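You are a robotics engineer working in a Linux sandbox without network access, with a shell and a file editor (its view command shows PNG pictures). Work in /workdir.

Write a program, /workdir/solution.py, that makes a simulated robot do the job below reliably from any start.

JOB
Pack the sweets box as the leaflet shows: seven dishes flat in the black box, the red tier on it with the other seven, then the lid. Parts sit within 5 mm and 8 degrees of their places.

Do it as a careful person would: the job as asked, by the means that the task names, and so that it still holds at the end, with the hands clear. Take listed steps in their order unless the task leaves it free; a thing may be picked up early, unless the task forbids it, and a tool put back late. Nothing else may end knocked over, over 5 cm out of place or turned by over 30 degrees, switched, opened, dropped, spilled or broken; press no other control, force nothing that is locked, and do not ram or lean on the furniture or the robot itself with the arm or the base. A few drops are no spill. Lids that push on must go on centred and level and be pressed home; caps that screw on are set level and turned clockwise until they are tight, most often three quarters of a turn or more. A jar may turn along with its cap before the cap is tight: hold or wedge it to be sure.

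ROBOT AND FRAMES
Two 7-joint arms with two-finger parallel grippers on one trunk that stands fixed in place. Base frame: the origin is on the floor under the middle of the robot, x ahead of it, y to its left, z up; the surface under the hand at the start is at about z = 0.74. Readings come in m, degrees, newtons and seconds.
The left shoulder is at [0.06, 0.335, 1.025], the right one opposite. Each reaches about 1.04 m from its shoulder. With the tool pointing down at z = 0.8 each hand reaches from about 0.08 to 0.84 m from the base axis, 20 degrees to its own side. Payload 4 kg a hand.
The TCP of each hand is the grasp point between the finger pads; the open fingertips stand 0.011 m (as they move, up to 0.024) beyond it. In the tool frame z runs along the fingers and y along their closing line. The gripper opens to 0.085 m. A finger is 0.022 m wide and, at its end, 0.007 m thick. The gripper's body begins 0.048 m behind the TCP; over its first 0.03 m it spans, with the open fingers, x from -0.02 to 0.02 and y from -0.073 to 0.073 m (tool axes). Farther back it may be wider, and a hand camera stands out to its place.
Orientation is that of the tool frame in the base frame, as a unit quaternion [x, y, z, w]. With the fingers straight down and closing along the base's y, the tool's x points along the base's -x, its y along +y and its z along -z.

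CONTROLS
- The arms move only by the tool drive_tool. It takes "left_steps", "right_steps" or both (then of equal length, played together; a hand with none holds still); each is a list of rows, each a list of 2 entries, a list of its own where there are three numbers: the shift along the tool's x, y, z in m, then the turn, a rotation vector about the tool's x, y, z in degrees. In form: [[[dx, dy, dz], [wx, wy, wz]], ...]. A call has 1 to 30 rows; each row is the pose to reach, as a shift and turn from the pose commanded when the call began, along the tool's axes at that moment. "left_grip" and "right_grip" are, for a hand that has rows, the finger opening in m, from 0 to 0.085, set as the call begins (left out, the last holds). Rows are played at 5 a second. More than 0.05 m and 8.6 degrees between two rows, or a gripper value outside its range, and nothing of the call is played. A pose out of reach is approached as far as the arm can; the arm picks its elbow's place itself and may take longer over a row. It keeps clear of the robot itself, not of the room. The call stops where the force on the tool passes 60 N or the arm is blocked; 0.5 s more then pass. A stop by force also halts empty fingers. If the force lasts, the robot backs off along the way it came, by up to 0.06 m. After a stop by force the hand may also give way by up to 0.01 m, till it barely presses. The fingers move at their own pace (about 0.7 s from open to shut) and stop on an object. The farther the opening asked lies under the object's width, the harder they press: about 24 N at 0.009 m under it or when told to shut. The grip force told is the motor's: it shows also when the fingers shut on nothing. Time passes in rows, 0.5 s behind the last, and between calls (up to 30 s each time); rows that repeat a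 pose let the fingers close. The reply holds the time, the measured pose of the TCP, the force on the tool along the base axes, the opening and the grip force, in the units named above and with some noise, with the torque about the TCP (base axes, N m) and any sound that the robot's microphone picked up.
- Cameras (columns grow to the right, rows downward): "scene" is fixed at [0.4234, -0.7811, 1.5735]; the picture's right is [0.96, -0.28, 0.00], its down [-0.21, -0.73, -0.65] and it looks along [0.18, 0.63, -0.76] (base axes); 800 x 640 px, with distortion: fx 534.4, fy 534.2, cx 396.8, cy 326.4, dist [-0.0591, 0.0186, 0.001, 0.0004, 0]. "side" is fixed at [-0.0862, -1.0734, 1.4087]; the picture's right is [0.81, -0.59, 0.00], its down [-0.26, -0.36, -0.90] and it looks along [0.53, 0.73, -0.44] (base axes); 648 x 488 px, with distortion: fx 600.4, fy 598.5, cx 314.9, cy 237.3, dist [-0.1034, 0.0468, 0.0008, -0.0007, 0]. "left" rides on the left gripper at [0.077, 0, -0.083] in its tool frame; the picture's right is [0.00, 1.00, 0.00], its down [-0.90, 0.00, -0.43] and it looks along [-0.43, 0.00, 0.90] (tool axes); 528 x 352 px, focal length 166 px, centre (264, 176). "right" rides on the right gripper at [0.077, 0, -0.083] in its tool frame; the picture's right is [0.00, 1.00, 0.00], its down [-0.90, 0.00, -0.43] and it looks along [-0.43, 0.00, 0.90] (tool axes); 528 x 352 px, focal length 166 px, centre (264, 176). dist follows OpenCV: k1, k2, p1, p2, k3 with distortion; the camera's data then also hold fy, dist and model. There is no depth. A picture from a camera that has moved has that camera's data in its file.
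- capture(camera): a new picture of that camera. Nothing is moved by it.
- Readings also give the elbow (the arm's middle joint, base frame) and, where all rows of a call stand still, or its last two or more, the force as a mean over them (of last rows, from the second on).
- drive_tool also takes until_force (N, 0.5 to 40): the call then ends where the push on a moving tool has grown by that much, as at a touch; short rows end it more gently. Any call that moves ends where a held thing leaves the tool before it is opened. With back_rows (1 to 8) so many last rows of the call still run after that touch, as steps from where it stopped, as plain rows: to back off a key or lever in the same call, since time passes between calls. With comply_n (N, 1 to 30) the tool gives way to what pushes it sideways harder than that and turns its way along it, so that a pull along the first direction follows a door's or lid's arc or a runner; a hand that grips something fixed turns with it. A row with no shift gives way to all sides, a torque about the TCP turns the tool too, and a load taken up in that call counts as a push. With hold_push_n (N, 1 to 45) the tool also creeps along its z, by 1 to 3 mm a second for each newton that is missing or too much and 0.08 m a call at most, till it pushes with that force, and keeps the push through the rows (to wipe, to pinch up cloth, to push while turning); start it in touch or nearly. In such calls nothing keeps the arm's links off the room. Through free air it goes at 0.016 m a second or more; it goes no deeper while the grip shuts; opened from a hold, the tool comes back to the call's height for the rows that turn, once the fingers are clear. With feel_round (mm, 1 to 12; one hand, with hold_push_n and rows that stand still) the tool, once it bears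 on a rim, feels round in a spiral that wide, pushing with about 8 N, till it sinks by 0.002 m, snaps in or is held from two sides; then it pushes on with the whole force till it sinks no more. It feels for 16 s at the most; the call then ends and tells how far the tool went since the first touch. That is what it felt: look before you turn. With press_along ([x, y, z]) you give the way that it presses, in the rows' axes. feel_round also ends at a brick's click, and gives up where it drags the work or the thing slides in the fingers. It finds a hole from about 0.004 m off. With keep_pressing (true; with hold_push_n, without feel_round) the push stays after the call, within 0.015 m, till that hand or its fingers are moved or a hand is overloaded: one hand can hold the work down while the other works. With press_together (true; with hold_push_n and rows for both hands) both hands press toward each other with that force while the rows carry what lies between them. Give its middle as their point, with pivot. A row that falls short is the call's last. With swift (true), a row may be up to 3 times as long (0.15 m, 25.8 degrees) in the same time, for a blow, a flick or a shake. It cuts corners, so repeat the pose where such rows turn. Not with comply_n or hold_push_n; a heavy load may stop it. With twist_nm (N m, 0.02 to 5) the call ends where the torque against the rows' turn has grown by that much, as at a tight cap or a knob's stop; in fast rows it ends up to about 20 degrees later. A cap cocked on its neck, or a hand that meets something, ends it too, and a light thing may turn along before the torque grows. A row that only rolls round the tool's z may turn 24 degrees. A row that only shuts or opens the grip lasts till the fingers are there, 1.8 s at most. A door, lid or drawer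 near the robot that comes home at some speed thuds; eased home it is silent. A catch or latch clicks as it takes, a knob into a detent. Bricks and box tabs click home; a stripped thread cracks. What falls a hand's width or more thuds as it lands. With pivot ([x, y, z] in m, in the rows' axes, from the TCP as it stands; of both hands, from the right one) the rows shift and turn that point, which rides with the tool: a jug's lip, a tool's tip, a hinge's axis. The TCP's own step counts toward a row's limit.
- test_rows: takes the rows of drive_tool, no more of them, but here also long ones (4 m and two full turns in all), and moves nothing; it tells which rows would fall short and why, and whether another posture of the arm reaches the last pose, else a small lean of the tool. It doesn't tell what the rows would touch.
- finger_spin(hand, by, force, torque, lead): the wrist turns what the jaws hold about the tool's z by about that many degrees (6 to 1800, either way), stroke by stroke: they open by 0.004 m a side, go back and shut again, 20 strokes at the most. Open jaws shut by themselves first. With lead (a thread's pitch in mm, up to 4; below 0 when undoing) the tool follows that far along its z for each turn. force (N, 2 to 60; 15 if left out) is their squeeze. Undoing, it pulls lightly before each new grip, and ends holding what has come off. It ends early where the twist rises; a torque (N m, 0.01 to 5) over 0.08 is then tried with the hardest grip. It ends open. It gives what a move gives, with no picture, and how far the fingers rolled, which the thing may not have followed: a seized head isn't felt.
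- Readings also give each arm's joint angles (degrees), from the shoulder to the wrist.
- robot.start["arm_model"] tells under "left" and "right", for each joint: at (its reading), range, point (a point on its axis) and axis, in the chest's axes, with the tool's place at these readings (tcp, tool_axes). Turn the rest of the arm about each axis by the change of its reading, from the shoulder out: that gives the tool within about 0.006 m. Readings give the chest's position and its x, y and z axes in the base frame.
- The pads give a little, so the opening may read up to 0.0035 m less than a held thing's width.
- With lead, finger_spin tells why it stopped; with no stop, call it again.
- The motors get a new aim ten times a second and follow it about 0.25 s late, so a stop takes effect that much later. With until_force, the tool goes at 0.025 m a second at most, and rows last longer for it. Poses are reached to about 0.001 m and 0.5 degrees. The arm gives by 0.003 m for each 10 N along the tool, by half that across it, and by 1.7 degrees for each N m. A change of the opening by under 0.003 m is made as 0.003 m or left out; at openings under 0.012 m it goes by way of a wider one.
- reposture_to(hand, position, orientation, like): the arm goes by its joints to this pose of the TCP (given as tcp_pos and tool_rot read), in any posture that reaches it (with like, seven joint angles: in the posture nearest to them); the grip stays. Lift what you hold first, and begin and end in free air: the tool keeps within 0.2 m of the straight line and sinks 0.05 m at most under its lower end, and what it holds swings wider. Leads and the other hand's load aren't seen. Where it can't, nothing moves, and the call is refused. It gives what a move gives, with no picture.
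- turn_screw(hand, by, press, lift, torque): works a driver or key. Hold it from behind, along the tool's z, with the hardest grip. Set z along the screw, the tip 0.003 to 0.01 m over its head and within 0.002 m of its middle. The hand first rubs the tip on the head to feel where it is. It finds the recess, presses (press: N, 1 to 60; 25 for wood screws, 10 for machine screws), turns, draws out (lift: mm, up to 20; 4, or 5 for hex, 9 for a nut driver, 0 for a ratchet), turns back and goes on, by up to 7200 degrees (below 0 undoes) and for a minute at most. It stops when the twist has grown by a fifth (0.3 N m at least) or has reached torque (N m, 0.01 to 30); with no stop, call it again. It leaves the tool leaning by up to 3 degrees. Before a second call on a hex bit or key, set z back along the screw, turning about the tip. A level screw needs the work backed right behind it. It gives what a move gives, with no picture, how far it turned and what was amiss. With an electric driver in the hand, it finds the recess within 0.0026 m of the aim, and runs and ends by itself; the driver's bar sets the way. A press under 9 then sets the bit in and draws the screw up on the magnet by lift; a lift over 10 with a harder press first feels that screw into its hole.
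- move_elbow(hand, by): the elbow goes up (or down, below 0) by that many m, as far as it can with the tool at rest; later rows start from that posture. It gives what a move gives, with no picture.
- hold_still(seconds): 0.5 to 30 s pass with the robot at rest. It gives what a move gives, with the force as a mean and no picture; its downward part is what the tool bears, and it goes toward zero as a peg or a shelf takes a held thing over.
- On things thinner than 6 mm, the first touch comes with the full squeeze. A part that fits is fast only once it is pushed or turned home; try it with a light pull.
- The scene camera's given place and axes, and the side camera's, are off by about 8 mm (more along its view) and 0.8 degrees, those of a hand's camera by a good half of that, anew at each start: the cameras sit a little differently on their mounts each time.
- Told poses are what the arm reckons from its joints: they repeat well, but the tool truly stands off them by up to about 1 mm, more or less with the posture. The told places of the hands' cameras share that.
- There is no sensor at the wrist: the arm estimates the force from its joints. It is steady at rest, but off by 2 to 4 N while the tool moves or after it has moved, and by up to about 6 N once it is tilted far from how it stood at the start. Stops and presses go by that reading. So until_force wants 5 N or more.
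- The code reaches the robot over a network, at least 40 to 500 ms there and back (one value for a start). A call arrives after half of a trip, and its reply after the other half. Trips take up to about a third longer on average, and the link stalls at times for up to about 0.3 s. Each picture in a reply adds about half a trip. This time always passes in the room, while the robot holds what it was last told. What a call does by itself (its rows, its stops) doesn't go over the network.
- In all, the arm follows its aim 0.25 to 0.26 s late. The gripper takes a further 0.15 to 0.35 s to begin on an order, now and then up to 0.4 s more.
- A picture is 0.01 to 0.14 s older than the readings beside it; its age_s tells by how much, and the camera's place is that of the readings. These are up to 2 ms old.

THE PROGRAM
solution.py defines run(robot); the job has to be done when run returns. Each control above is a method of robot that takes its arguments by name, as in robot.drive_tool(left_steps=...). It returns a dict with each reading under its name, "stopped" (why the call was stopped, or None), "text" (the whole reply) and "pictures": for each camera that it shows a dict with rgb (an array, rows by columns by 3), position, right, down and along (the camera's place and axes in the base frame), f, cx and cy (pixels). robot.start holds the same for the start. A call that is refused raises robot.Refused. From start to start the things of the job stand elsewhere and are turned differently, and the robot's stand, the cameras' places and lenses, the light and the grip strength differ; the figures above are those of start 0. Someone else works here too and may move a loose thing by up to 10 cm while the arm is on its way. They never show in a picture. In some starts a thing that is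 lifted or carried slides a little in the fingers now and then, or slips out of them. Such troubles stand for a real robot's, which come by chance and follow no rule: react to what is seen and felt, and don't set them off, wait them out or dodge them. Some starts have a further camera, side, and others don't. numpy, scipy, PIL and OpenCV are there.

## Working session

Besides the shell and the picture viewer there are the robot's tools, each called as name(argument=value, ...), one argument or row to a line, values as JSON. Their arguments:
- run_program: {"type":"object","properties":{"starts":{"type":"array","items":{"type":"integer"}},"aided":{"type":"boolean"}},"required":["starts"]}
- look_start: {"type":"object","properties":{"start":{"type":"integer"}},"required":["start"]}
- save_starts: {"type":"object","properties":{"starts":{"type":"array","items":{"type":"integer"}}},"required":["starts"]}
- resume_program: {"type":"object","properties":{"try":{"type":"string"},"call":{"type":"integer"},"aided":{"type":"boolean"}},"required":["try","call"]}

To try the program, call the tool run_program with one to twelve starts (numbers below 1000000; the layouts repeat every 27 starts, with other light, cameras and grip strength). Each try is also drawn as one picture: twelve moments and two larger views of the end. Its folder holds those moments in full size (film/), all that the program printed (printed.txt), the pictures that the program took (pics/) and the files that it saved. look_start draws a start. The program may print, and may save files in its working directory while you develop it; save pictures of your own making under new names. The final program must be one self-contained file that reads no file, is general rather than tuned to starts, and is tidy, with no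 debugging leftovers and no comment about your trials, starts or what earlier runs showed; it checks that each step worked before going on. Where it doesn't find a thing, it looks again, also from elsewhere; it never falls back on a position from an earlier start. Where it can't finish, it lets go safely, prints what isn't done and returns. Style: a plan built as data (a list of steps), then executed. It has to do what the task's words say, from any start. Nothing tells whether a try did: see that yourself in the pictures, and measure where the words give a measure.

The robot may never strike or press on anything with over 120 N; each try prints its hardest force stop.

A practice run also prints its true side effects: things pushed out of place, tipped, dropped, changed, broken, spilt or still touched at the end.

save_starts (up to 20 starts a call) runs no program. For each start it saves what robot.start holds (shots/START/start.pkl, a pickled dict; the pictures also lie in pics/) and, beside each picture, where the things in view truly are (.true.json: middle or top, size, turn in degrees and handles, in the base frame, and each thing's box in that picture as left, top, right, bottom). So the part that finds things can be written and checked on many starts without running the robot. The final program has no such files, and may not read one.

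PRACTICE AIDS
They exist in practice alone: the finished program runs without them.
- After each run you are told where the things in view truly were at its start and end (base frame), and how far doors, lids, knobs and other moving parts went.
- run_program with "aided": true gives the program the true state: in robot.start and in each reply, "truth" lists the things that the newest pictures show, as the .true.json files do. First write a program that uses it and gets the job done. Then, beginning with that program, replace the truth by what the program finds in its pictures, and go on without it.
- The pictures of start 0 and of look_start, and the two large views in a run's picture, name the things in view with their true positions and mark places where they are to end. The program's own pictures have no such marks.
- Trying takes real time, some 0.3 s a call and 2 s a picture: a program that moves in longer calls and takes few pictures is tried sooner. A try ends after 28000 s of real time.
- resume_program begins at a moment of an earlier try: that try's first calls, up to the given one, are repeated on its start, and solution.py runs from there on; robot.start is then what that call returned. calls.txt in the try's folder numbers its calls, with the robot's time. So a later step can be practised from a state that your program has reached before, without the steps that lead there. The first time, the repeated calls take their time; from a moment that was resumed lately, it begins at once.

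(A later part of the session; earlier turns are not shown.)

run_program(
  starts=[4,2,6,7,8,9],
  aided=true,
)

```text
start 4: the program ran to its end; ended at 699 s after 283 calls; force stops 0; side effects: none; picture: runs/016_start4/film.png
truly, at the start (base frame, m): sweets box middle [0.545, 0.026, 0.769], turned -96.0 degrees; upper tier middle [0.837, 0.051, 0.772], turned -102.0 degrees; sweets box lid middle [0.8, -0.162, 0.759], turned 178.0 degrees; red red date dish middle [0.625, 0.318, 0.762], turned -3.0 degrees; red red date dish middle [0.512, 0.296, 0.762], turned 82.0 degrees; green pumpkin seed dish middle [0.683, 0.202, 0.762], turned 1.0 degrees; blue dried plum dish middle [0.556, 0.159, 0.762], turned -10.0 degrees; white lotus seed dish middle [0.904, 0.243, 0.762], turned -92.0 degrees; yellow candied ginger dish middle [0.599, 0.226, 0.762], turned -9.0 degrees; yellow candied ginger dish middle [0.683, 0.451, 0.762], turned 135.0 degrees; teal melon seed dish middle [0.432, -0.378, 0.762], turned 134.0 degrees; teal melon seed dish middle [0.551, -0.142, 0.762], turned -100.0 degrees; purple longan dish middle [0.663, -0.382, 0.762], turned 169.0 degrees; purple longan dish middle [0.443, -0.234, 0.762], turned 39.0 degrees; pink peanut dish middle [0.531, -0.438, 0.762], turned 89.0 degrees; pink peanut dish middle [0.795, -0.356, 0.762], turned 104.0 degrees
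truly, at the end (base frame, m): sweets box middle [0.545, 0.026, 0.769], turned -96.0 degrees; upper tier middle [0.545, 0.026, 0.824], turned -95.0 degrees; sweets box lid middle [0.546, 0.027, 0.869], turned 175.0 degrees; red red date dish middle [0.59, 0.021, 0.768], turned -96.0 degrees; red red date dish middle [0.549, 0.069, 0.768], turned -6.0 degrees; green pumpkin seed dish middle [0.497, -0.014, 0.768], turned -96.0 degrees; blue dried plum dish middle [0.484, 0.054, 0.768], turned 85.0 degrees; white lotus seed dish middle [0.541, -0.017, 0.768], turned 174.0 degrees; yellow candied ginger dish middle [0.581, -0.043, 0.768], turned -5.0 degrees; yellow candied ginger dish middle [0.523, 0.028, 0.768], turned -95.0 degrees; teal melon seed dish middle [0.583, -0.033, 0.826], turned -96.0 degrees; teal melon seed dish middle [0.508, 0.085, 0.826], turned 86.0 degrees; purple longan dish middle [0.593, 0.077, 0.826], turned -95.0 degrees; purple longan dish middle [0.497, -0.025, 0.826], turned 85.0 degrees; pink peanut dish middle [0.484, 0.032, 0.826], turned 85.0 degrees; pink peanut dish middle [0.607, 0.022, 0.826], turned -96.0 degrees
did not arrive: stopped in row 14 (right hand): the held thing left the tool; the commanded pose is now the measured one
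   found pink call 219 [62.5 -30.6 -129.0 0.1 0.0 -3.4]
put the pink dish into the tier right True 0.0 tilt 0 call 219
   pick off [-0.5 0.2 -0.1 -0.0 -0.1 -0.0]
      gauge 0.75 78 [0.1 -0.0 0.2 0.0 0.2 -0.1] 0.77 78 [-0.4 -0.0 1.3 0.1 1.7 -0.1]
   target off [0.5 -0.7 -0.2 -0.0 -0.2 0.2] 0.80 201 [0.2  0.07 0.06]
   down False [1.0 0.0 0.7 -0.0 -0.2 0.0] call 229
      gauge 0.93 99 [1.2 0.1 0.3 0.0 0.1 0.2] 0.93 99 [1.0 0.1 0.6 0.1 0.6 0.1]
   after [1.2 0.1 0.3 0.0 0.1 0.2]
put the pink dish into the tier right True 5.7 tilt 8 call 232
   pick off [-1.0 -0.6 -0.4 -0.0 -0.0 -0.3]
      gauge 0.73 85 [-2.5 1.2 -0.8 0.1 0.1 3.6] 0.81 85 [-2.2 0.8 -3.0 0.2 0.9 3.3]
   target off [-0.3 -0.6 3.1 -0.2 -0.9 -3.3] 0.84 269 [0.08 0.07 0.05]
      gauge 0.86 86 [0.2 -0.5 0.0 -0.1 0.0 -0.0] 0.86 86 [0.2 -0.6 0.1 -0.3 0.1 -0.1]
   target off [-1.6 0.8 -0.0 0.1 -0.0 0.2] 0.74 188 [0.2  0.12 0.08]
   down False [0.1 0.8 2.2 -0.1 -0.2 0.2] call 244
      gauge 0.91 106 [0.5 0.9 0.3 0.0 -0.1 -0.0] 0.91 106 [0.8 0.9 0.2 0.1 -0.8 0.0]
   after [0.5 0.9 0.3 0.0 -0.1 -0.0]
put the orange dish into the tier right True 0.1 tilt 0 call 247
   pick off [0.1 0.5 -0.3 -0.0 -0.0 0.2]
      gauge 0.87 133 [-0.1 -0.3 0.6 -0.3 0.1 -0.1] 0.87 133 [-0.1 -0.4 0.8 -0.7 0.0 -0.1]
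   target off [1.1 0.1 -0.6 0.3 -0.1 0.2] 0.76 262 [0.11 0.1  0.05]
   down False [0.1 0.2 1.5 -0.1 0.2 0.2] call 257
      gauge 0.87 141 [-0.3 0.3 -0.3 -0.1 -0.0 -0.0] 0.88 141 [-0.1 0.1 -0.4 -0.5 -0.4 0.0]
   after [-0.3 0.3 -0.3 -0.1 -0.0 -0.0]
   inspect
      purple 0.59 [-0.2 -0.6 -0.4 -0.0 0.0 0.0]
      teal 0.74 [-0.4 0.1 -0.6 -0.0 0.0 1.2]
      purple 0.73 [-0.1 0.8 -0.5 0.0 -0.0 0.1]
      teal 0.87 [0.6 -0.4 -0.4 -0.1 -0.0 -0.4]
      pink 0.96 [0.9 -0.1 -0.6 -0.1 0.0 0.3]
      pink 0.98 [-0.7 1.2 -0.5 -0.1 0.0 -0.1]
      orange 0.85 [0.1 0.4 -0.9 -0.0 -0.1 -0.1]
put on the lid right True 1.1 tilt 15 call 262
   pick off [-0.4 -1.3 -0.3 -0.1 -0.0 -0.0]
      gauge 0.81 121 [-0.0 -0.1 0.6 0.1 0.0 0.1] 0.81 120 [-0.0 -0.2 0.7 0.3 0.1 0.1]
   target off [-0.3 0.2 -0.6 -0.1 -0.0 -0.0] 0.88 173 [0.16 0.26 0.08]
   down True [0.6 0.2 3.8 0.1 0.0 -0.3] call 273
   pressed [0.2 -0.1 1.3 -0.2 -0.1 -0.0] [-2.2, -2.5, 2.0]
      gauge 0.87 461 [0.6 0.5 0.3 0.1 0.2 -0.1] 0.87 461 [0.6 0.4 0.4 0.2 0.3 -0.0]
   after [0.6 0.5 0.3 0.1 0.2 -0.1]
The box is packed.
cpu 69 calls 284 pictures 73

start 2: the program ran to its end; ended at 498 s after 210 calls; force stops 0; side effects: none; picture: runs/016_start2/film.png
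truly, at the start (base frame, m): sweets box middle [0.588, 0.093, 0.769], turned 164.0 degrees; upper tier middle [0.834, 0.193, 0.772], turned -93.0 degrees; sweets box lid middle [0.839, -0.097, 0.759], turned -173.0 degrees; red red date dish middle [0.594, 0.542, 0.762], turned 159.0 degrees; red red date dish middle [0.468, 0.355, 0.762], turned 93.0 degrees; green pumpkin seed dish middle [0.67, 0.27, 0.762], turned 2.0 degrees; blue dried plum dish middle [0.522, 0.248, 0.762], turned 1.0 degrees; white lotus seed dish middle [0.599, 0.391, 0.762], turned 14.0 degrees; yellow candied ginger dish middle [0.556, 0.317, 0.762], turned -1.0 degrees; yellow candied ginger dish middle [0.773, 0.36, 0.762], turned 47.0 degrees; teal melon seed dish middle [0.721, -0.415, 0.762], turned 72.0 degrees; teal melon seed dish middle [0.668, -0.089, 0.762], turned 7.0 degrees; purple longan dish middle [0.808, -0.294, 0.762], turned -2.0 degrees; purple longan dish middle [0.507, -0.194, 0.762], turned 23.0 degrees; pink peanut dish middle [0.565, -0.325, 0.762], turned 104.0 degrees; pink peanut dish middle [0.568, -0.088, 0.762], turned 2.0 degrees
truly, at the end (base frame, m): sweets box middle [0.589, 0.092, 0.769], turned 164.0 degrees; upper tier middle [0.589, 0.093, 0.824], turned -106.0 degrees; sweets box lid middle [0.839, -0.097, 0.759], turned -173.0 degrees; red red date dish middle [0.631, 0.08, 0.768], turned -106.0 degrees; red red date dish middle [0.601, 0.134, 0.768], turned -16.0 degrees; green pumpkin seed dish middle [0.534, 0.061, 0.768], turned -106.0 degrees; blue dried plum dish middle [0.533, 0.131, 0.768], turned 74.0 degrees; white lotus seed dish middle [0.578, 0.051, 0.768], turned -16.0 degrees; yellow candied ginger dish middle [0.613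, 0.018, 0.768], turned -15.0 degrees; yellow candied ginger dish middle [0.568, 0.098, 0.768], turned -105.0 degrees; teal melon seed dish middle [0.721, -0.415, 0.762], turned 72.0 degrees; teal melon seed dish middle [0.668, -0.089, 0.762], turned 7.0 degrees; purple longan dish middle [0.808, -0.294, 0.762], turned -2.0 degrees; purple longan dish middle [0.525, -0.06, 0.761], turned 126.0 degrees; pink peanut dish middle [0.565, -0.325, 0.762], turned 104.0 degrees; pink peanut dish middle [0.575, -0.097, 0.762], turned 11.0 degrees
 [-0.5 0.3 0.9 0.2 0.4 -0.2] 0.74 116 [0.1 0.1 2.0 0.3 0.1 -0.1]
   target off [1.0 0.2 -0.9 -0.2 -0.4 0.4] 0.84 223 [0.13 0.13 0.06]
   down False [0.2 0.3 0.6 -0.1 0.1 -0.1] call 111
      gauge 0.98 118 [-0.1 -0.2 -0.3 0.0 -0.0 -0.1] 0.98 118 [-0.3 0.0 -0.8 0.2 0.2 -0.1]
   after [-0.1 -0.2 -0.3 0.0 -0.0 -0.1]
put the yellow dish into the box left True 1.6 tilt 15 call 114
   pick off [-0.7 -0.7 0.2 -0.0 0.0 0.2]
      gauge 0.86 75 [0.4 0.1 -0.0 0.0 -0.1 -0.5] 0.87 74 [0.7 0.3 -0.2 0.2 -0.7 -0.6]
   target off [-0.6 -0.2 0.0 -0.0 0.1 0.6] 0.80 232 [0.1  0.12 0.07]
   down False [0.4 0.1 1.1 -0.0 -0.2 0.2] call 124
      gauge 0.96 103 [0.4 -0.4 0.2 0.0 0.0 0.3] 0.97 103 [0.0 -0.3 0.6 0.5 0.8 0.3]
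   after [0.4 -0.4 0.2 0.0 0.0 0.3]
   inspect
      red 0.95 [0.5 -0.5 -0.5 0.0 -0.0 0.0]
      red 0.89 [0.3 0.0 -0.5 0.0 0.1 -0.4]
      green 0.87 [0.4 -0.4 0.2 0.0 0.1 -0.0]
      blue 0.91 [0.4 0.5 -0.2 0.0 0.0 0.1]
      yellow 0.84 [0.7 0.6 -0.0 -0.0 0.0 0.4]
      white 0.95 [0.3 -0.3 -0.5 -0.0 0.0 0.1]
      yellow 0.93 [0.5 -0.5 -0.1 0.0 0.0 0.2]
put on the tier left True 1.4 tilt 0 call 129
   pick off [-0.7 -0.3 -0.1 -0.1 -0.0 0.0]
      gauge 0.81 134 [-0.3 -0.8 -0.9 -0.0 0.7 -0.1] 0.80 113 [-0.6 -0.7 -0.4 0.1 1.0 -0.2]
   target off [-0.9 0.4 -0.1 0.0 -0.7 0.1] 0.91 158 [0.18 0.19 0.07]
   down False [0.6 0.4 0.7 -0.1 0.0 0.1] call 139
      gauge 0.81 696 [0.7 0.5 0.3 -0.1 0.0 0.0] 0.81 739 [0.6 0.5 0.4 -0.1 0.0 -0.0]
   after [0.7 0.5 0.3 -0.1 0.0 0.0]
put the purple dish into the tier right True 0.9 tilt 0 call 146
   pick off [0.8 -0.8 -0.6 0.0 -0.0 0.1]
put the purple dish into the tier: the fingers do not hold the purple part
put the purple dish into the tier right True 0.2 tilt 0 call 155
   pick off [-49.6 60.3 0.2 -0.0 0.0 1.2]
put the purple dish into the tier: the purple part has been moved
put the purple dish into the tier right True 0.3 tilt 0 call 158
   pick off [0.5 0.0 -0.4 0.0 -0.0 0.2]
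put the purple dish into the tier: the right arm did not arrive: stopped in row 7 (right hand): the held thing left the tool; the commanded pose is now the measured one
put the purple dish into the tier: the purple part is nowhere to be seen
Not done: put the purple dish into the tier; put the teal dish into the tier; put the purple dish into the tier; put the teal dish into the tier; put the pink dish into the tier; put the pink dish into the tier; put the orange dish into the tier; inspect the tier; put on the lid
cpu 65 calls 211 pictures 64

start 6: the program ran to its end; ended at 660 s after 251 calls; force stops 0; side effects: none; picture: runs/016_start6/film.png
truly, at the start (base frame, m): sweets box middle [0.533, 0.055, 0.769], turned -90.0 degrees; upper tier middle [0.826, 0.18, 0.772], turned -86.0 degrees; sweets box lid middle [0.817, -0.042, 0.759], turned -98.0 degrees; red red date dish middle [0.485, 0.525, 0.762], turned 176.0 degrees; red red date dish middle [0.491, 0.351, 0.762], turned 79.0 degrees; green pumpkin seed dish middle [0.654, 0.218, 0.762], turned 5.0 degrees; blue dried plum dish middle [0.799, 0.398, 0.762], turned 40.0 degrees; white lotus seed dish middle [0.664, 0.35, 0.762], turned -17.0 degrees; yellow candied ginger dish middle [0.465, 0.198, 0.762], turned 158.0 degrees; yellow candied ginger dish middle [0.725, 0.493, 0.762], turned 12.0 degrees; teal melon seed dish middle [0.66, -0.423, 0.762], turned -137.0 degrees; teal melon seed dish middle [0.626, -0.128, 0.762], turned -170.0 degrees; purple longan dish middle [0.752, -0.227, 0.762], turned 143.0 degrees; purple longan dish middle [0.529, -0.135, 0.762], turned 89.0 degrees; pink peanut dish middle [0.575, -0.329, 0.762], turned -174.0 degrees; pink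 peanut dish middle [0.459, -0.266, 0.762], turned 30.0 degrees
truly, at the end (base frame, m): sweets box middle [0.533, 0.055, 0.769], turned -90.0 degrees; upper tier middle [0.533, 0.054, 0.824], turned -90.0 degrees; sweets box lid middle [0.817, -0.042, 0.759], turned -98.0 degrees; red red date dish middle [0.577, 0.055, 0.768], turned -90.0 degrees; red red date dish middle [0.533, 0.098, 0.768], turned 0.0 degrees; green pumpkin seed dish middle [0.488, 0.01, 0.768], turned -90.0 degrees; blue dried plum dish middle [0.47, 0.076, 0.768], turned -90.0 degrees; white lotus seed dish middle [0.533, 0.012, 0.768], turned 0.0 degrees; yellow candied ginger dish middle [0.511, 0.054, 0.768], turned -90.0 degrees; yellow candied ginger dish middle [0.575, -0.011, 0.768], turned 0.0 degrees; teal melon seed dish middle [0.588, 0.098, 0.826], turned 0.0 degrees; teal melon seed dish middle [0.479, 0.011, 0.826], turned 180.0 degrees; purple longan dish middle [0.589, 0.012, 0.826], turned -180.0 degrees; purple longan dish middle [0.479, 0.097, 0.826], turned 0.0 degrees; pink peanut dish middle [0.557, -0.315, 0.762], turned 163.0 degrees; pink peanut dish middle [0.459, -0.266, 0.762], turned 30.0 degrees
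[-0.2 -0.1 -0.1 -0.2 -0.2 -0.1] 0.86 172 [0.13 0.21 0.07]
   down False [0.5 -0.2 0.9 -0.0 -0.2 0.0] call 140
      gauge 0.77 721 [0.2 -0.2 0.4 -0.0 -0.0 -0.0] 0.77 721 [0.2 -0.2 0.5 -0.0 -0.1 -0.0]
   after [0.2 -0.2 0.4 -0.0 -0.0 -0.0]
put the purple dish into the tier left True 0.9 tilt 0 call 147
   pick off [1.0 0.8 0.2 -0.0 0.1 0.4]
      gauge 0.72 127 [-0.1 -0.4 0.4 -0.1 0.3 -0.3] 0.72 127 [-0.2 -0.5 0.4 -0.3 0.7 -0.1]
   target off [0.4 0.3 -0.4 0.1 -0.3 0.3] 0.75 174 [0.15 0.07 0.06]
   down False [0.5 -0.5 1.2 0.2 0.2 -0.1] call 158
      gauge 0.72 146 [0.0 -0.3 -0.0 0.0 0.0 0.2] 0.72 146 [0.0 -0.1 0.0 0.2 0.0 0.1]
   after [0.0 -0.3 -0.0 0.0 0.0 0.2]
put the teal dish into the tier right True 1.6 tilt 8 call 161
   pick off [-0.4 0.5 -0.2 -0.0 0.0 0.0]
      gauge 0.82 140 [0.1 -0.5 0.6 -0.2 0.2 0.4] 0.82 140 [0.0 -0.6 0.8 -0.5 0.4 0.5]
   target off [-0.3 1.0 -0.6 0.2 -0.2 -0.5] 0.71 196 [0.14 0.16 0.07]
   down False [-0.7 0.1 1.7 0.0 -0.1 0.3] call 173
      gauge 0.63 91 [-0.8 0.4 -0.1 0.0 -0.0 -0.6] 0.61 94 [-0.8 0.5 -0.1 0.3 0.0 -0.8]
   after [-0.8 0.4 -0.1 0.0 -0.0 -0.6]
put the purple dish into the tier right True 0.6 tilt 8 call 176
   pick off [-0.7 -0.1 0.5 0.0 0.0 0.1]
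      gauge 0.73 138 [-0.1 -0.1 0.2 -0.0 0.3 -0.2] 0.72 138 [-0.3 -0.1 0.3 0.1 0.7 -0.2]
   target off [-0.1 0.4 -0.3 0.0 -0.3 0.1] 0.84 228 [0.1  0.1  0.05]
   down False [-0.2 0.4 1.3 -0.2 0.1 0.1] call 186
      gauge 0.75 85 [-0.1 0.7 0.1 0.0 0.0 -0.3] 0.75 84 [-0.1 0.9 0.3 0.3 0.1 -0.7]
   after [-0.1 0.7 0.1 0.0 0.0 -0.3]
put the teal dish into the tier right True 0.0 tilt 0 call 189
   pick off [-0.5 0.3 0.3 -0.0 -0.1 -0.1]
      gauge 0.86 130 [0.7 0.1 0.8 -0.1 0.4 0.2] 0.84 130 [0.7 0.1 1.1 -0.2 0.9 0.2]
   target off [-0.8 -0.4 -0.8 0.1 -0.4 -0.1] 0.79 171 [0.17 0.07 0.06]
   down False [0.1 0.3 1.3 0.1 0.0 -0.1] call 199
      gauge 0.83 134 [-0.1 -0.2 -0.0 -0.1 0.0 -0.2] 0.83 131 [-0.2 -0.4 -0.0 -0.6 0.2 -0.1]
   after [-0.1 -0.2 -0.0 -0.1 0.0 -0.2]
put the pink dish into the tier right True 0.8 tilt 8 call 202
   pick off [0.1 0.3 -0.3 -0.0 0.0 0.0]
put the pink dish into the tier: the right arm did not arrive: stopped in row 12 (right hand): the held thing left the tool; the commanded pose is now the measured one
put the pink dish into the tier: the pink part is nowhere to be seen
Not done: put the pink dish into the tier; put the pink dish into the tier; put the orange dish into the tier; inspect the tier; put on the lid
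cpu 69 calls 252 pictures 73

start 7: the program ran to its end; ended at 772 s after 317 calls; force stops 0; side effects: none; picture: runs/016_start7/film.png
truly, at the start (base frame, m): sweets box middle [0.586, -0.049, 0.769], turned -80.0 degrees; upper tier middle [0.851, 0.051, 0.772], turned -96.0 degrees; sweets box lid middle [0.82, -0.187, 0.759], turned -89.0 degrees; red red date dish middle [0.545, 0.473, 0.762], turned 165.0 degrees; red red date dish middle [0.489, 0.274, 0.762], turned 82.0 degrees; green pumpkin seed dish middle [0.665, 0.191, 0.762], turned -5.0 degrees; blue dried plum dish middle [0.527, 0.139, 0.762], turned 8.0 degrees; white lotus seed dish middle [0.827, 0.328, 0.762], turned 21.0 degrees; yellow candied ginger dish middle [0.833, 0.21, 0.762], turned 80.0 degrees; yellow candied ginger dish middle [0.591, 0.35, 0.762], turned 119.0 degrees; teal melon seed dish middle [0.485, -0.548, 0.762], turned -27.0 degrees; teal melon seed dish middle [0.694, -0.528, 0.762], turned -121.0 degrees; purple longan dish middle [0.62, -0.407, 0.762], turned 0.0 degrees; purple longan dish middle [0.49, -0.235, 0.762], turned -8.0 degrees; pink peanut dish middle [0.759, -0.328, 0.762], turned 165.0 degrees; pink peanut dish middle [0.635, -0.227, 0.762], turned 26.0 degrees
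truly, at the end (base frame, m): sweets box middle [0.586, -0.049, 0.769], turned -80.0 degrees; upper tier middle [0.586, -0.05, 0.824], turned -80.0 degrees; sweets box lid middle [0.586, -0.049, 0.869], turned -80.0 degrees; red red date dish middle [0.63, -0.041, 0.768], turned -80.0 degrees; red red date dish middle [0.579, -0.007, 0.768], turned 10.0 degrees; green pumpkin seed dish middle [0.549, -0.1, 0.768], turned -80.0 degrees; blue dried plum dish middle [0.519, -0.039, 0.768], turned 100.0 degrees; white lotus seed dish middle [0.593, -0.091, 0.768], turned 10.0 degrees; yellow candied ginger dish middle [0.639, -0.107, 0.768], turned 10.0 degrees; yellow candied ginger dish middle [0.564, -0.053, 0.768], turned -80.0 degrees; teal melon seed dish middle [0.534, -0.003, 0.826], turned 99.0 degrees; teal melon seed dish middle [0.637, -0.097, 0.826], turned -81.0 degrees; purple longan dish middle [0.554, -0.111, 0.826], turned 100.0 degrees; purple longan dish middle [0.618, 0.011, 0.826], turned -80.0 degrees; pink peanut dish middle [0.648, -0.038, 0.826], turned -80.0 degrees; pink peanut dish middle [0.524, -0.06, 0.826], turned 100.0 degrees
tilt 0 call 243
   pick off [-0.7 -0.3 0.0 0.0 -0.0 0.2]
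      gauge 0.57 84 [0.0 -0.3 0.1 -0.0 0.2 -0.3] 0.58 83 [-0.7 -0.4 0.3 -0.2 1.6 -0.3]
   target off [0.5 -0.2 -0.1 0.0 -0.2 0.4] 0.68 195 [0.18 0.07 0.08]
   down False [0.5 -0.3 1.3 0.1 0.2 0.0] call 253
      gauge 0.76 114 [-0.2 -0.1 -0.2 -0.0 -0.0 -0.1] 0.77 103 [-0.2 -0.3 -0.1 -0.4 0.1 -0.1]
   after [-0.2 -0.1 -0.2 -0.0 -0.0 -0.1]
put the pink dish into the tier right False 5.0 tilt 8 call 256
   pick off [-0.6 0.3 0.1 0.0 -0.0 0.1]
      gauge 0.82 84 [0.2 0.4 -0.0 -0.0 0.0 -0.4] 0.82 84 [0.2 0.3 -0.1 -0.0 0.2 -0.4]
   target off [-0.3 -0.4 0.0 0.0 -0.0 0.4] None
   down False [0.2 0.1 0.8 -0.0 -0.2 0.1] call 267
      gauge 0.47 138 [0.6 0.1 -0.3 0.0 0.0 0.5] 0.49 124 [0.3 -0.0 -2.6 0.6 0.1 0.4]
   after [0.6 0.1 -0.3 0.0 0.0 0.5]
put the pink dish into the tier right True 0.4 tilt 8 call 270
   pick off [-0.3 -0.4 0.1 -0.0 -0.0 -0.2]
      gauge 0.76 120 [-0.3 -0.3 0.5 -0.0 0.2 -0.2] 0.76 120 [-0.3 -0.3 0.8 -0.2 0.4 -0.1]
   target off [-0.5 -0.4 -0.5 0.0 -0.2 0.2] 0.66 226 [0.15 0.1  0.08]
   down False [0.2 0.3 1.1 -0.1 -0.0 0.1] call 280
      gauge 0.73 72 [0.2 1.0 -0.2 -0.0 0.0 -0.4] 0.73 72 [-0.3 0.5 -0.9 -0.9 0.2 0.2]
   after [0.2 1.0 -0.2 -0.0 0.0 -0.4]
put the orange dish into the tier right True 0.4 tilt 0 call 283
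   pick off [-0.1 0.0 -0.7 -0.0 -0.0 -1.4]
      gauge 0.82 115 [-0.0 -0.1 0.5 -0.1 0.2 -0.5] 0.82 115 [0.1 -0.2 0.7 -0.4 0.0 -0.4]
   target off [0.5 0.3 -0.5 0.1 -0.2 0.5] 0.68 246 [0.12 0.08 0.06]
   down False [0.3 0.5 0.7 -0.1 0.2 -0.1] call 293
      gauge 0.91 130 [-0.2 0.2 -0.9 -0.0 -0.1 -0.1] 0.91 130 [0.1 0.2 -0.9 -0.1 -0.6 -0.1]
   after [-0.2 0.2 -0.9 -0.0 -0.1 -0.1]
   inspect
      purple 0.57 [0.1 -0.7 -0.4 -0.1 0.0 -0.5]
      teal 0.66 [-0.7 0.3 -0.8 -0.0 0.0 -0.5]
      purple 0.64 [-1.2 -0.1 -0.8 -0.0 0.0 -0.4]
      teal 0.85 [-0.1 -0.3 -0.5 -0.1 -0.0 -0.3]
      pink 0.88 [-0.2 -0.3 -0.4 -0.1 0.0 -0.2]
      pink 0.92 [0.4 1.2 -0.2 -0.1 -0.0 -0.1]
      orange 0.83 [0.5 0.4 -1.1 -0.1 0.0 -0.0]
put on the lid right True 1.5 tilt 15 call 298
   pick off [-0.7 0.1 -1.0 0.0 0.1 0.0]
      gauge 0.63 117 [0.1 -0.7 0.9 0.0 -0.0 0.2] 0.69 117 [0.1 -0.7 1.3 0.1 0.3 0.2]
   target off [-0.6 0.6 -1.3 -0.1 -0.3 -0.2] 0.81 171 [0.14 0.25 0.09]
   down False [-0.0 -0.3 1.7 0.2 -0.0 0.0] call 309
      gauge 0.82 451 [-0.3 0.1 0.1 0.1 0.0 0.0] 0.82 451 [-0.4 0.1 0.1 0.1 0.0 0.0]
   after [-0.3 0.1 0.1 0.1 0.0 0.0]
The box is packed.
cpu 83 calls 318 pictures 85

start 8: the program ran to its end; ended at 729 s after 275 calls; force stops 0; side effects: none; picture: runs/016_start8/film.png
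truly, at the start (base frame, m): sweets box middle [0.596, -0.02, 0.769], turned -177.0 degrees; upper tier middle [0.82, 0.091, 0.772], turned -88.0 degrees; sweets box lid middle [0.833, -0.122, 0.759], turned -93.0 degrees; red red date dish middle [0.592, 0.383, 0.762], turned 15.0 degrees; red red date dish middle [0.487, 0.26, 0.762], turned 87.0 degrees; green pumpkin seed dish middle [0.658, 0.146, 0.762], turned 4.0 degrees; blue dried plum dish middle [0.508, 0.141, 0.762], turned -12.0 degrees; white lotus seed dish middle [0.648, 0.259, 0.762], turned 1.0 degrees; yellow candied ginger dish middle [0.57, 0.218, 0.762], turned -6.0 degrees; yellow candied ginger dish middle [0.847, 0.292, 0.762], turned -20.0 degrees; teal melon seed dish middle [0.463, -0.439, 0.762], turned 14.0 degrees; teal melon seed dish middle [0.661, -0.19, 0.762], turned 14.0 degrees; purple longan dish middle [0.674, -0.452, 0.762], turned 176.0 degrees; purple longan dish middle [0.446, -0.202, 0.762], turned 75.0 degrees; pink peanut dish middle [0.767, -0.362, 0.762], turned 91.0 degrees; pink peanut dish middle [0.546, -0.192, 0.762], turned -93.0 degrees
truly, at the end (base frame, m): sweets box middle [0.596, -0.02, 0.769], turned -177.0 degrees; upper tier middle [0.597, -0.02, 0.824], turned -87.0 degrees; sweets box lid middle [0.597, -0.019, 0.869], turned -87.0 degrees; red red date dish middle [0.641, -0.017, 0.768], turned -87.0 degrees; red red date dish middle [0.593, 0.023, 0.768], turned 3.0 degrees; green pumpkin seed dish middle [0.554, -0.067, 0.768], turned -87.0 degrees; blue dried plum dish middle [0.532, -0.002, 0.768], turned 94.0 degrees; white lotus seed dish middle [0.599, -0.062, 0.768], turned 3.0 degrees; yellow candied ginger dish middle [0.574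, -0.022, 0.768], turned -87.0 degrees; yellow candied ginger dish middle [0.643, -0.083, 0.768], turned 3.0 degrees; teal melon seed dish middle [0.545, -0.065, 0.826], turned -176.0 degrees; teal melon seed dish middle [0.65, 0.027, 0.826], turned 3.0 degrees; purple longan dish middle [0.655, -0.059, 0.826], turned -177.0 degrees; purple longan dish middle [0.54, 0.02, 0.826], turned 4.0 degrees; pink peanut dish middle [0.6, -0.082, 0.826], turned -177.0 degrees; pink peanut dish middle [0.593, 0.043, 0.826], turned 4.0 degrees
l 202
   pick off [0.8 0.6 0.2 -0.0 0.0 -0.1]
      gauge 0.87 126 [0.3 -0.2 0.5 -0.1 0.3 0.2] 0.87 126 [0.3 -0.3 0.8 -0.3 0.4 0.3]
   target off [-0.1 -0.1 -0.5 0.1 -0.3 -0.1] 0.74 171 [0.15 0.08 0.07]
   down False [0.4 0.3 1.4 -0.0 0.2 0.0] call 213
      gauge 0.82 139 [0.1 0.2 -0.0 -0.0 0.0 0.3] 0.81 138 [0.1 0.1 -0.0 -0.4 0.0 0.4]
   after [0.1 0.2 -0.0 -0.0 0.0 0.3]
put the pink dish into the tier right True 2.2 tilt 0 call 216
   pick off [-0.6 -0.6 0.2 -0.0 -0.0 0.2]
      gauge 0.69 117 [0.8 -0.0 0.7 -0.3 -0.1 -0.2] 0.70 120 [0.5 0.3 1.7 -0.6 -0.1 -0.3]
   target off [-1.6 -0.2 -0.7 0.3 0.1 0.2] 0.79 209 [0.15 0.18 0.1 ]
   down False [0.6 -0.1 1.3 0.1 -0.3 -0.3] call 226
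      gauge 0.97 78 [-0.2 -0.5 0.0 -0.1 -0.0 0.0] 0.98 78 [-0.2 -0.9 -0.0 -0.9 -0.0 -0.0]
   after [-0.2 -0.5 0.0 -0.1 -0.0 0.0]
put the pink dish into the tier right True 0.9 tilt 8 call 229
   pick off [-0.6 -0.5 -0.3 0.1 -0.0 -0.1]
      gauge 0.78 96 [0.3 0.2 0.4 -0.2 -0.1 0.4] 0.79 97 [0.5 -0.0 1.3 -1.0 -0.4 0.2]
   target off [-0.2 0.1 -0.4 0.2 0.1 -0.4] 0.80 202 [0.08 0.16 0.07]
   down False [0.2 0.0 1.1 -0.1 -0.2 -0.3] call 239
      gauge 0.87 106 [-0.2 0.5 0.1 -0.0 0.0 -0.3] 0.87 108 [-0.3 0.4 0.1 -0.2 0.2 -0.4]
   after [-0.2 0.5 0.1 -0.0 0.0 -0.3]
put the orange dish into the tier right True 0.2 tilt 0 call 242
   pick off [0.8 0.4 -0.2 -0.0 -0.0 0.3]
      gauge 0.90 131 [-0.0 0.2 0.4 -0.0 0.1 -0.1] 0.90 130 [-0.0 0.2 0.4 -0.0 0.1 -0.1]
   target off [0.4 -1.1 -0.4 0.0 -0.1 0.2] 0.78 243 [0.11 0.07 0.05]
   down False [-0.4 0.1 1.7 -0.0 -0.1 0.1] call 252
      gauge 0.94 126 [-0.2 -0.1 -0.1 -0.0 -0.0 0.2] 0.94 126 [-0.2 -0.2 -0.1 -0.2 -0.1 0.2]
   after [-0.2 -0.1 -0.1 -0.0 -0.0 0.2]
   inspect
      purple 0.86 [0.1 -0.0 -0.7 0.0 0.0 0.2]
      teal 0.96 [0.5 0.4 -0.2 0.1 -0.0 0.1]
      purple 0.89 [0.5 -0.3 -0.0 0.1 -0.1 0.0]
      teal 0.93 [-0.3 -0.2 -0.9 0.0 -0.0 0.0]
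      pink 0.77 [-0.4 0.2 -0.1 0.1 0.0 0.1]
      pink 0.70 [-0.2 -0.3 -0.2 -0.0 0.0 -0.7]
      orange 0.91 [-0.1 -0.1 -0.7 0.1 0.0 0.1]
put on the lid right True 2.1 tilt 21 call 257
   pick off [-1.1 0.2 0.0 0.0 0.2 0.1]
      gauge 0.79 115 [-0.0 -0.0 0.7 0.2 -0.4 0.1] 0.82 115 [-0.0 -0.0 0.8 0.3 -0.3 0.1]
   target off [0.1 0.6 -0.6 -0.2 0.4 -0.1] 0.92 157 [0.2  0.33 0.1 ]
   down False [0.1 -0.1 2.0 -0.0 -0.1 0.2] call 267
      gauge 0.91 433 [0.2 0.4 0.4 0.0 0.1 -0.0] 0.91 433 [0.2 0.4 0.5 0.0 0.1 -0.0]
   after [0.2 0.4 0.4 0.0 0.1 -0.0]
The box is packed.
cpu 72 calls 276 pictures 71

start 9: the program ran to its end; ended at 673 s after 270 calls; force stops 0; side effects: none; picture: runs/016_start9/film.png
truly, at the start (base frame, m): sweets box middle [0.613, -0.113, 0.769], turned -84.0 degrees; upper tier middle [0.812, 0.025, 0.772], turned -84.0 degrees; sweets box lid middle [0.866, -0.192, 0.759], turned 10.0 degrees; red red date dish middle [0.509, 0.365, 0.762], turned -83.0 degrees; red red date dish middle [0.47, 0.17, 0.762], turned 97.0 degrees; green pumpkin seed dish middle [0.725, 0.306, 0.762], turned 79.0 degrees; blue dried plum dish middle [0.5, 0.034, 0.762], turned -16.0 degrees; white lotus seed dish middle [0.579, 0.213, 0.762], turned 41.0 degrees; yellow candied ginger dish middle [0.619, 0.072, 0.762], turned 165.0 degrees; yellow candied ginger dish middle [0.718, 0.181, 0.762], turned -54.0 degrees; teal melon seed dish middle [0.54, -0.505, 0.762], turned 168.0 degrees; teal melon seed dish middle [0.726, -0.26, 0.762], turned 0.0 degrees; purple longan dish middle [0.865, -0.378, 0.762], turned 153.0 degrees; purple longan dish middle [0.506, -0.304, 0.762], turned 10.0 degrees; pink peanut dish middle [0.699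, -0.487, 0.762], turned -82.0 degrees; pink peanut dish middle [0.621, -0.264, 0.762], turned 4.0 degrees
truly, at the end (base frame, m): sweets box middle [0.613, -0.113, 0.769], turned -84.0 degrees; upper tier middle [0.613, -0.112, 0.824], turned -84.0 degrees; sweets box lid middle [0.613, -0.112, 0.869], turned 6.0 degrees; red red date dish middle [0.608, -0.069, 0.768], turned 6.0 degrees; red red date dish middle [0.658, -0.108, 0.768], turned -84.0 degrees; green pumpkin seed dish middle [0.574, -0.162, 0.768], turned -84.0 degrees; blue dried plum dish middle [0.547, -0.099, 0.768], turned 96.0 degrees; white lotus seed dish middle [0.618, -0.155, 0.768], turned 96.0 degrees; yellow candied ginger dish middle [0.663, -0.171, 0.768], turned 7.0 degrees; yellow candied ginger dish middle [0.592, -0.116, 0.768], turned -84.0 degrees; teal melon seed dish middle [0.564, -0.161, 0.826], turned -174.0 degrees; teal melon seed dish middle [0.664, -0.063, 0.826], turned 6.0 degrees; purple longan dish middle [0.673, -0.149, 0.826], turned -173.0 degrees; purple longan dish middle [0.555, -0.076, 0.826], turned 6.0 degrees; pink peanut dish middle [0.621, -0.175, 0.826], turned -174.0 degrees; pink peanut dish middle [0.608, -0.05, 0.826], turned 6.0 degrees
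197
   pick off [-0.1 0.9 -0.2 0.0 -0.0 0.3]
      gauge 0.78 129 [0.2 0.2 0.2 -0.0 0.2 0.3] 0.78 130 [0.1 0.1 0.1 -0.5 -0.3 0.4]
   target off [0.8 0.0 -0.2 0.0 -0.2 -0.3] 0.72 174 [0.23 0.09 0.09]
   down False [0.1 -0.1 1.0 -0.1 -0.2 0.1] call 207
      gauge 0.72 144 [0.4 -0.2 -0.4 -0.0 0.0 -0.2] 0.72 144 [0.1 -0.4 -0.7 -0.4 0.3 -0.1]
   after [0.4 -0.2 -0.4 -0.0 0.0 -0.2]
put the pink dish into the tier right True 0.2 tilt 0 call 210
   pick off [-0.2 0.2 0.0 -0.0 -0.0 0.9]
      gauge 0.69 121 [0.0 0.7 0.6 -0.2 -0.0 0.7] 0.73 121 [0.1 0.0 1.2 -1.9 -0.2 0.8]
   target off [-0.7 -0.9 -0.6 0.2 0.0 -0.8] 0.61 244 [0.09 0.12 0.06]
   down False [-0.1 0.1 1.2 -0.2 -0.2 0.1] call 220
      gauge 0.78 83 [1.5 -0.3 -0.1 -0.1 -0.0 -0.4] 0.79 82 [1.6 -1.3 -1.0 -1.1 -0.1 -0.9]
   after [1.5 -0.3 -0.1 -0.1 -0.0 -0.4]
put the pink dish into the tier right True 0.8 tilt 8 call 223
   pick off [-0.1 0.4 0.1 0.0 0.0 0.2]
      gauge 0.67 119 [0.6 -0.1 0.6 0.2 -0.0 -0.0] 0.68 120 [0.5 -0.1 1.3 0.8 -0.0 -0.0]
   target off [0.6 0.2 -0.6 -0.2 0.0 0.3] 0.81 232 [0.09 0.14 0.07]
   down False [0.5 -0.3 1.5 -0.1 0.1 -0.2] call 233
      gauge 0.79 73 [0.2 -0.1 -0.0 0.0 0.0 0.0] 0.79 74 [-0.1 0.1 -0.1 0.5 0.6 0.4]
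   after [0.2 -0.1 -0.0 0.0 0.0 0.0]
put the orange dish into the tier right True 0.0 tilt 0 call 236
   pick off [-0.3 1.2 -0.7 0.0 -0.0 0.1]
      gauge 0.81 133 [0.7 -0.1 0.3 -0.2 -0.0 -0.2] 0.81 133 [0.8 -0.1 0.4 -0.4 -0.2 -0.2]
   target off [-0.3 0.2 -0.3 0.2 0.0 -0.0] 0.70 246 [0.13 0.08 0.06]
   down False [0.6 -0.0 1.0 -0.0 -0.0 0.1] call 246
      gauge 0.94 144 [0.5 -0.6 -0.7 -0.0 0.0 0.2] 0.94 144 [0.3 -0.7 -1.0 -0.2 0.2 0.2]
   after [0.5 -0.6 -0.7 -0.0 0.0 0.2]
   inspect
      purple 0.84 [0.8 0.3 -0.6 -0.1 0.0 -0.4]
      teal 0.86 [0.5 0.7 -0.3 0.0 0.0 0.1]
      purple 0.82 [0.3 -0.9 -0.4 -0.1 0.0 0.3]
      teal 0.87 [-0.2 -0.2 -0.6 -0.1 0.0 -0.3]
      pink 0.74 [1.2 0.3 -0.5 -0.0 0.1 -0.5]
      pink 0.74 [0.6 -0.7 -0.3 -0.1 0.1 -0.3]
      orange 0.88 [1.0 -0.3 -0.7 -0.0 0.1 0.1]
put on the lid right True 2.7 tilt 27 call 251
   pick off [-1.3 0.2 -0.2 -0.1 0.3 0.1]
      gauge 0.73 121 [0.6 -0.3 0.6 -0.1 -0.3 0.0] 0.81 121 [0.2 0.0 1.6 0.2 -0.3 0.1]
   target off [-0.7 0.7 -0.6 0.1 0.3 -0.1] 0.93 135 [0.23 0.38 0.12]
   down False [-0.2 -0.3 0.8 -0.1 -0.3 -0.0] call 262
      gauge 0.88 436 [-0.4 -0.1 -0.1 0.1 0.0 0.1] 0.88 436 [-0.4 -0.1 -0.2 0.1 0.0 0.1]
   after [-0.4 -0.1 -0.1 0.1 0.0 0.1]
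The box is packed.
cpu 71 calls 271 pictures 68
```

View /workdir/runs/016_start6/film.png

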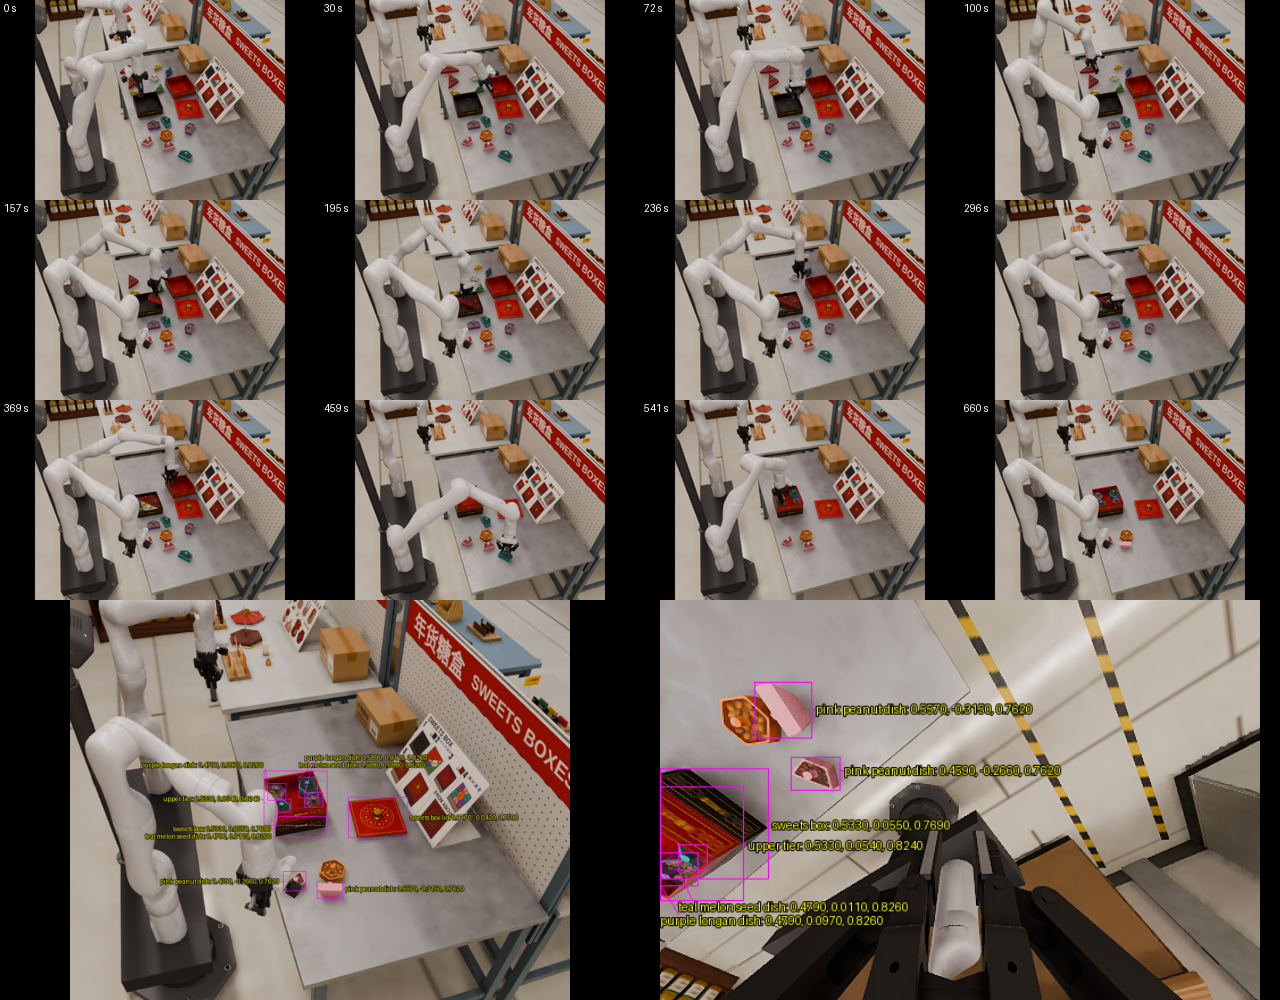

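```bash
cd /workdir && for s in 4 2 6 7 8 9; do echo "== $s"; grep -E "^(put|set|inspect).*: |found|False [0-9]" runs/016_start$s/printed.txt | cut -c1-220; done; ls runs/016_start6 runs/016_start6/film; cat dev/mont.py
```

```text
== 4
put the purple dish into the tier: the left arm did not arrive: stopped in row 6 (left hand): the held thing left the tool; the commanded pose is now the measured one
   found purple call 155 [-0.8 4.4 -47.0 0.2 0.1 -3.9]
put the pink dish into the tier: the right arm did not arrive: stopped in row 14 (right hand): the held thing left the tool; the commanded pose is now the measured one
   found pink call 219 [62.5 -30.6 -129.0 0.1 0.0 -3.4]
== 2
put the purple dish into the tier: the fingers do not hold the purple part
put the purple dish into the tier: the purple part has been moved
put the purple dish into the tier: the right arm did not arrive: stopped in row 7 (right hand): the held thing left the tool; the commanded pose is now the measured one
put the purple dish into the tier: the purple part is nowhere to be seen
== 6
put the pink dish into the tier: the right arm did not arrive: stopped in row 12 (right hand): the held thing left the tool; the commanded pose is now the measured one
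put the pink dish into the tier: the pink part is nowhere to be seen
== 7
   found teal call 53 False
   found orange call 57 False
put the yellow dish into the box left False 9.2 tilt 21 call 111
put the pink dish into the tier right False 5.0 tilt 8 call 256
== 8
put the yellow dish into the box left False 9.0 tilt 21 call 85
== 9
runs/016_start6:
calls.txt
film
film.png
log.pkl
pics
printed.txt
solution.py

runs/016_start6/film:
00_0s.png
01_30s.png
02_72s.png
03_100s.png
04_157s.png
05_195s.png
06_236s.png
07_296s.png
08_369s.png
09_459s.png
10_541s.png
11_660s.png
import cv2,numpy as np
def mont(ims,cols,fn,scale=1.0,rgb=True):
    ims=[np.ascontiguousarray(i[...,::-1] if rgb else i) for i in ims]
    h=max(i.shape[0] for i in ims); w=max(i.shape[1] for i in ims)
    ims=[cv2.copyMakeBorder(i,0,h-i.shape[0],0,w-i.shape[1],0) for i in ims]
    while len(ims)%cols: ims.append(np.zeros_like(ims[0]))
    m=np.vstack([np.hstack(ims[k:k+cols]) for k in range(0,len(ims),cols)])
    if scale!=1: m=cv2.resize(m,None,fx=scale,fy=scale,interpolation=cv2.INTER_CUBIC if scale>1 else cv2.INTER_AREA)
    cv2.imwrite(fn,m)
```

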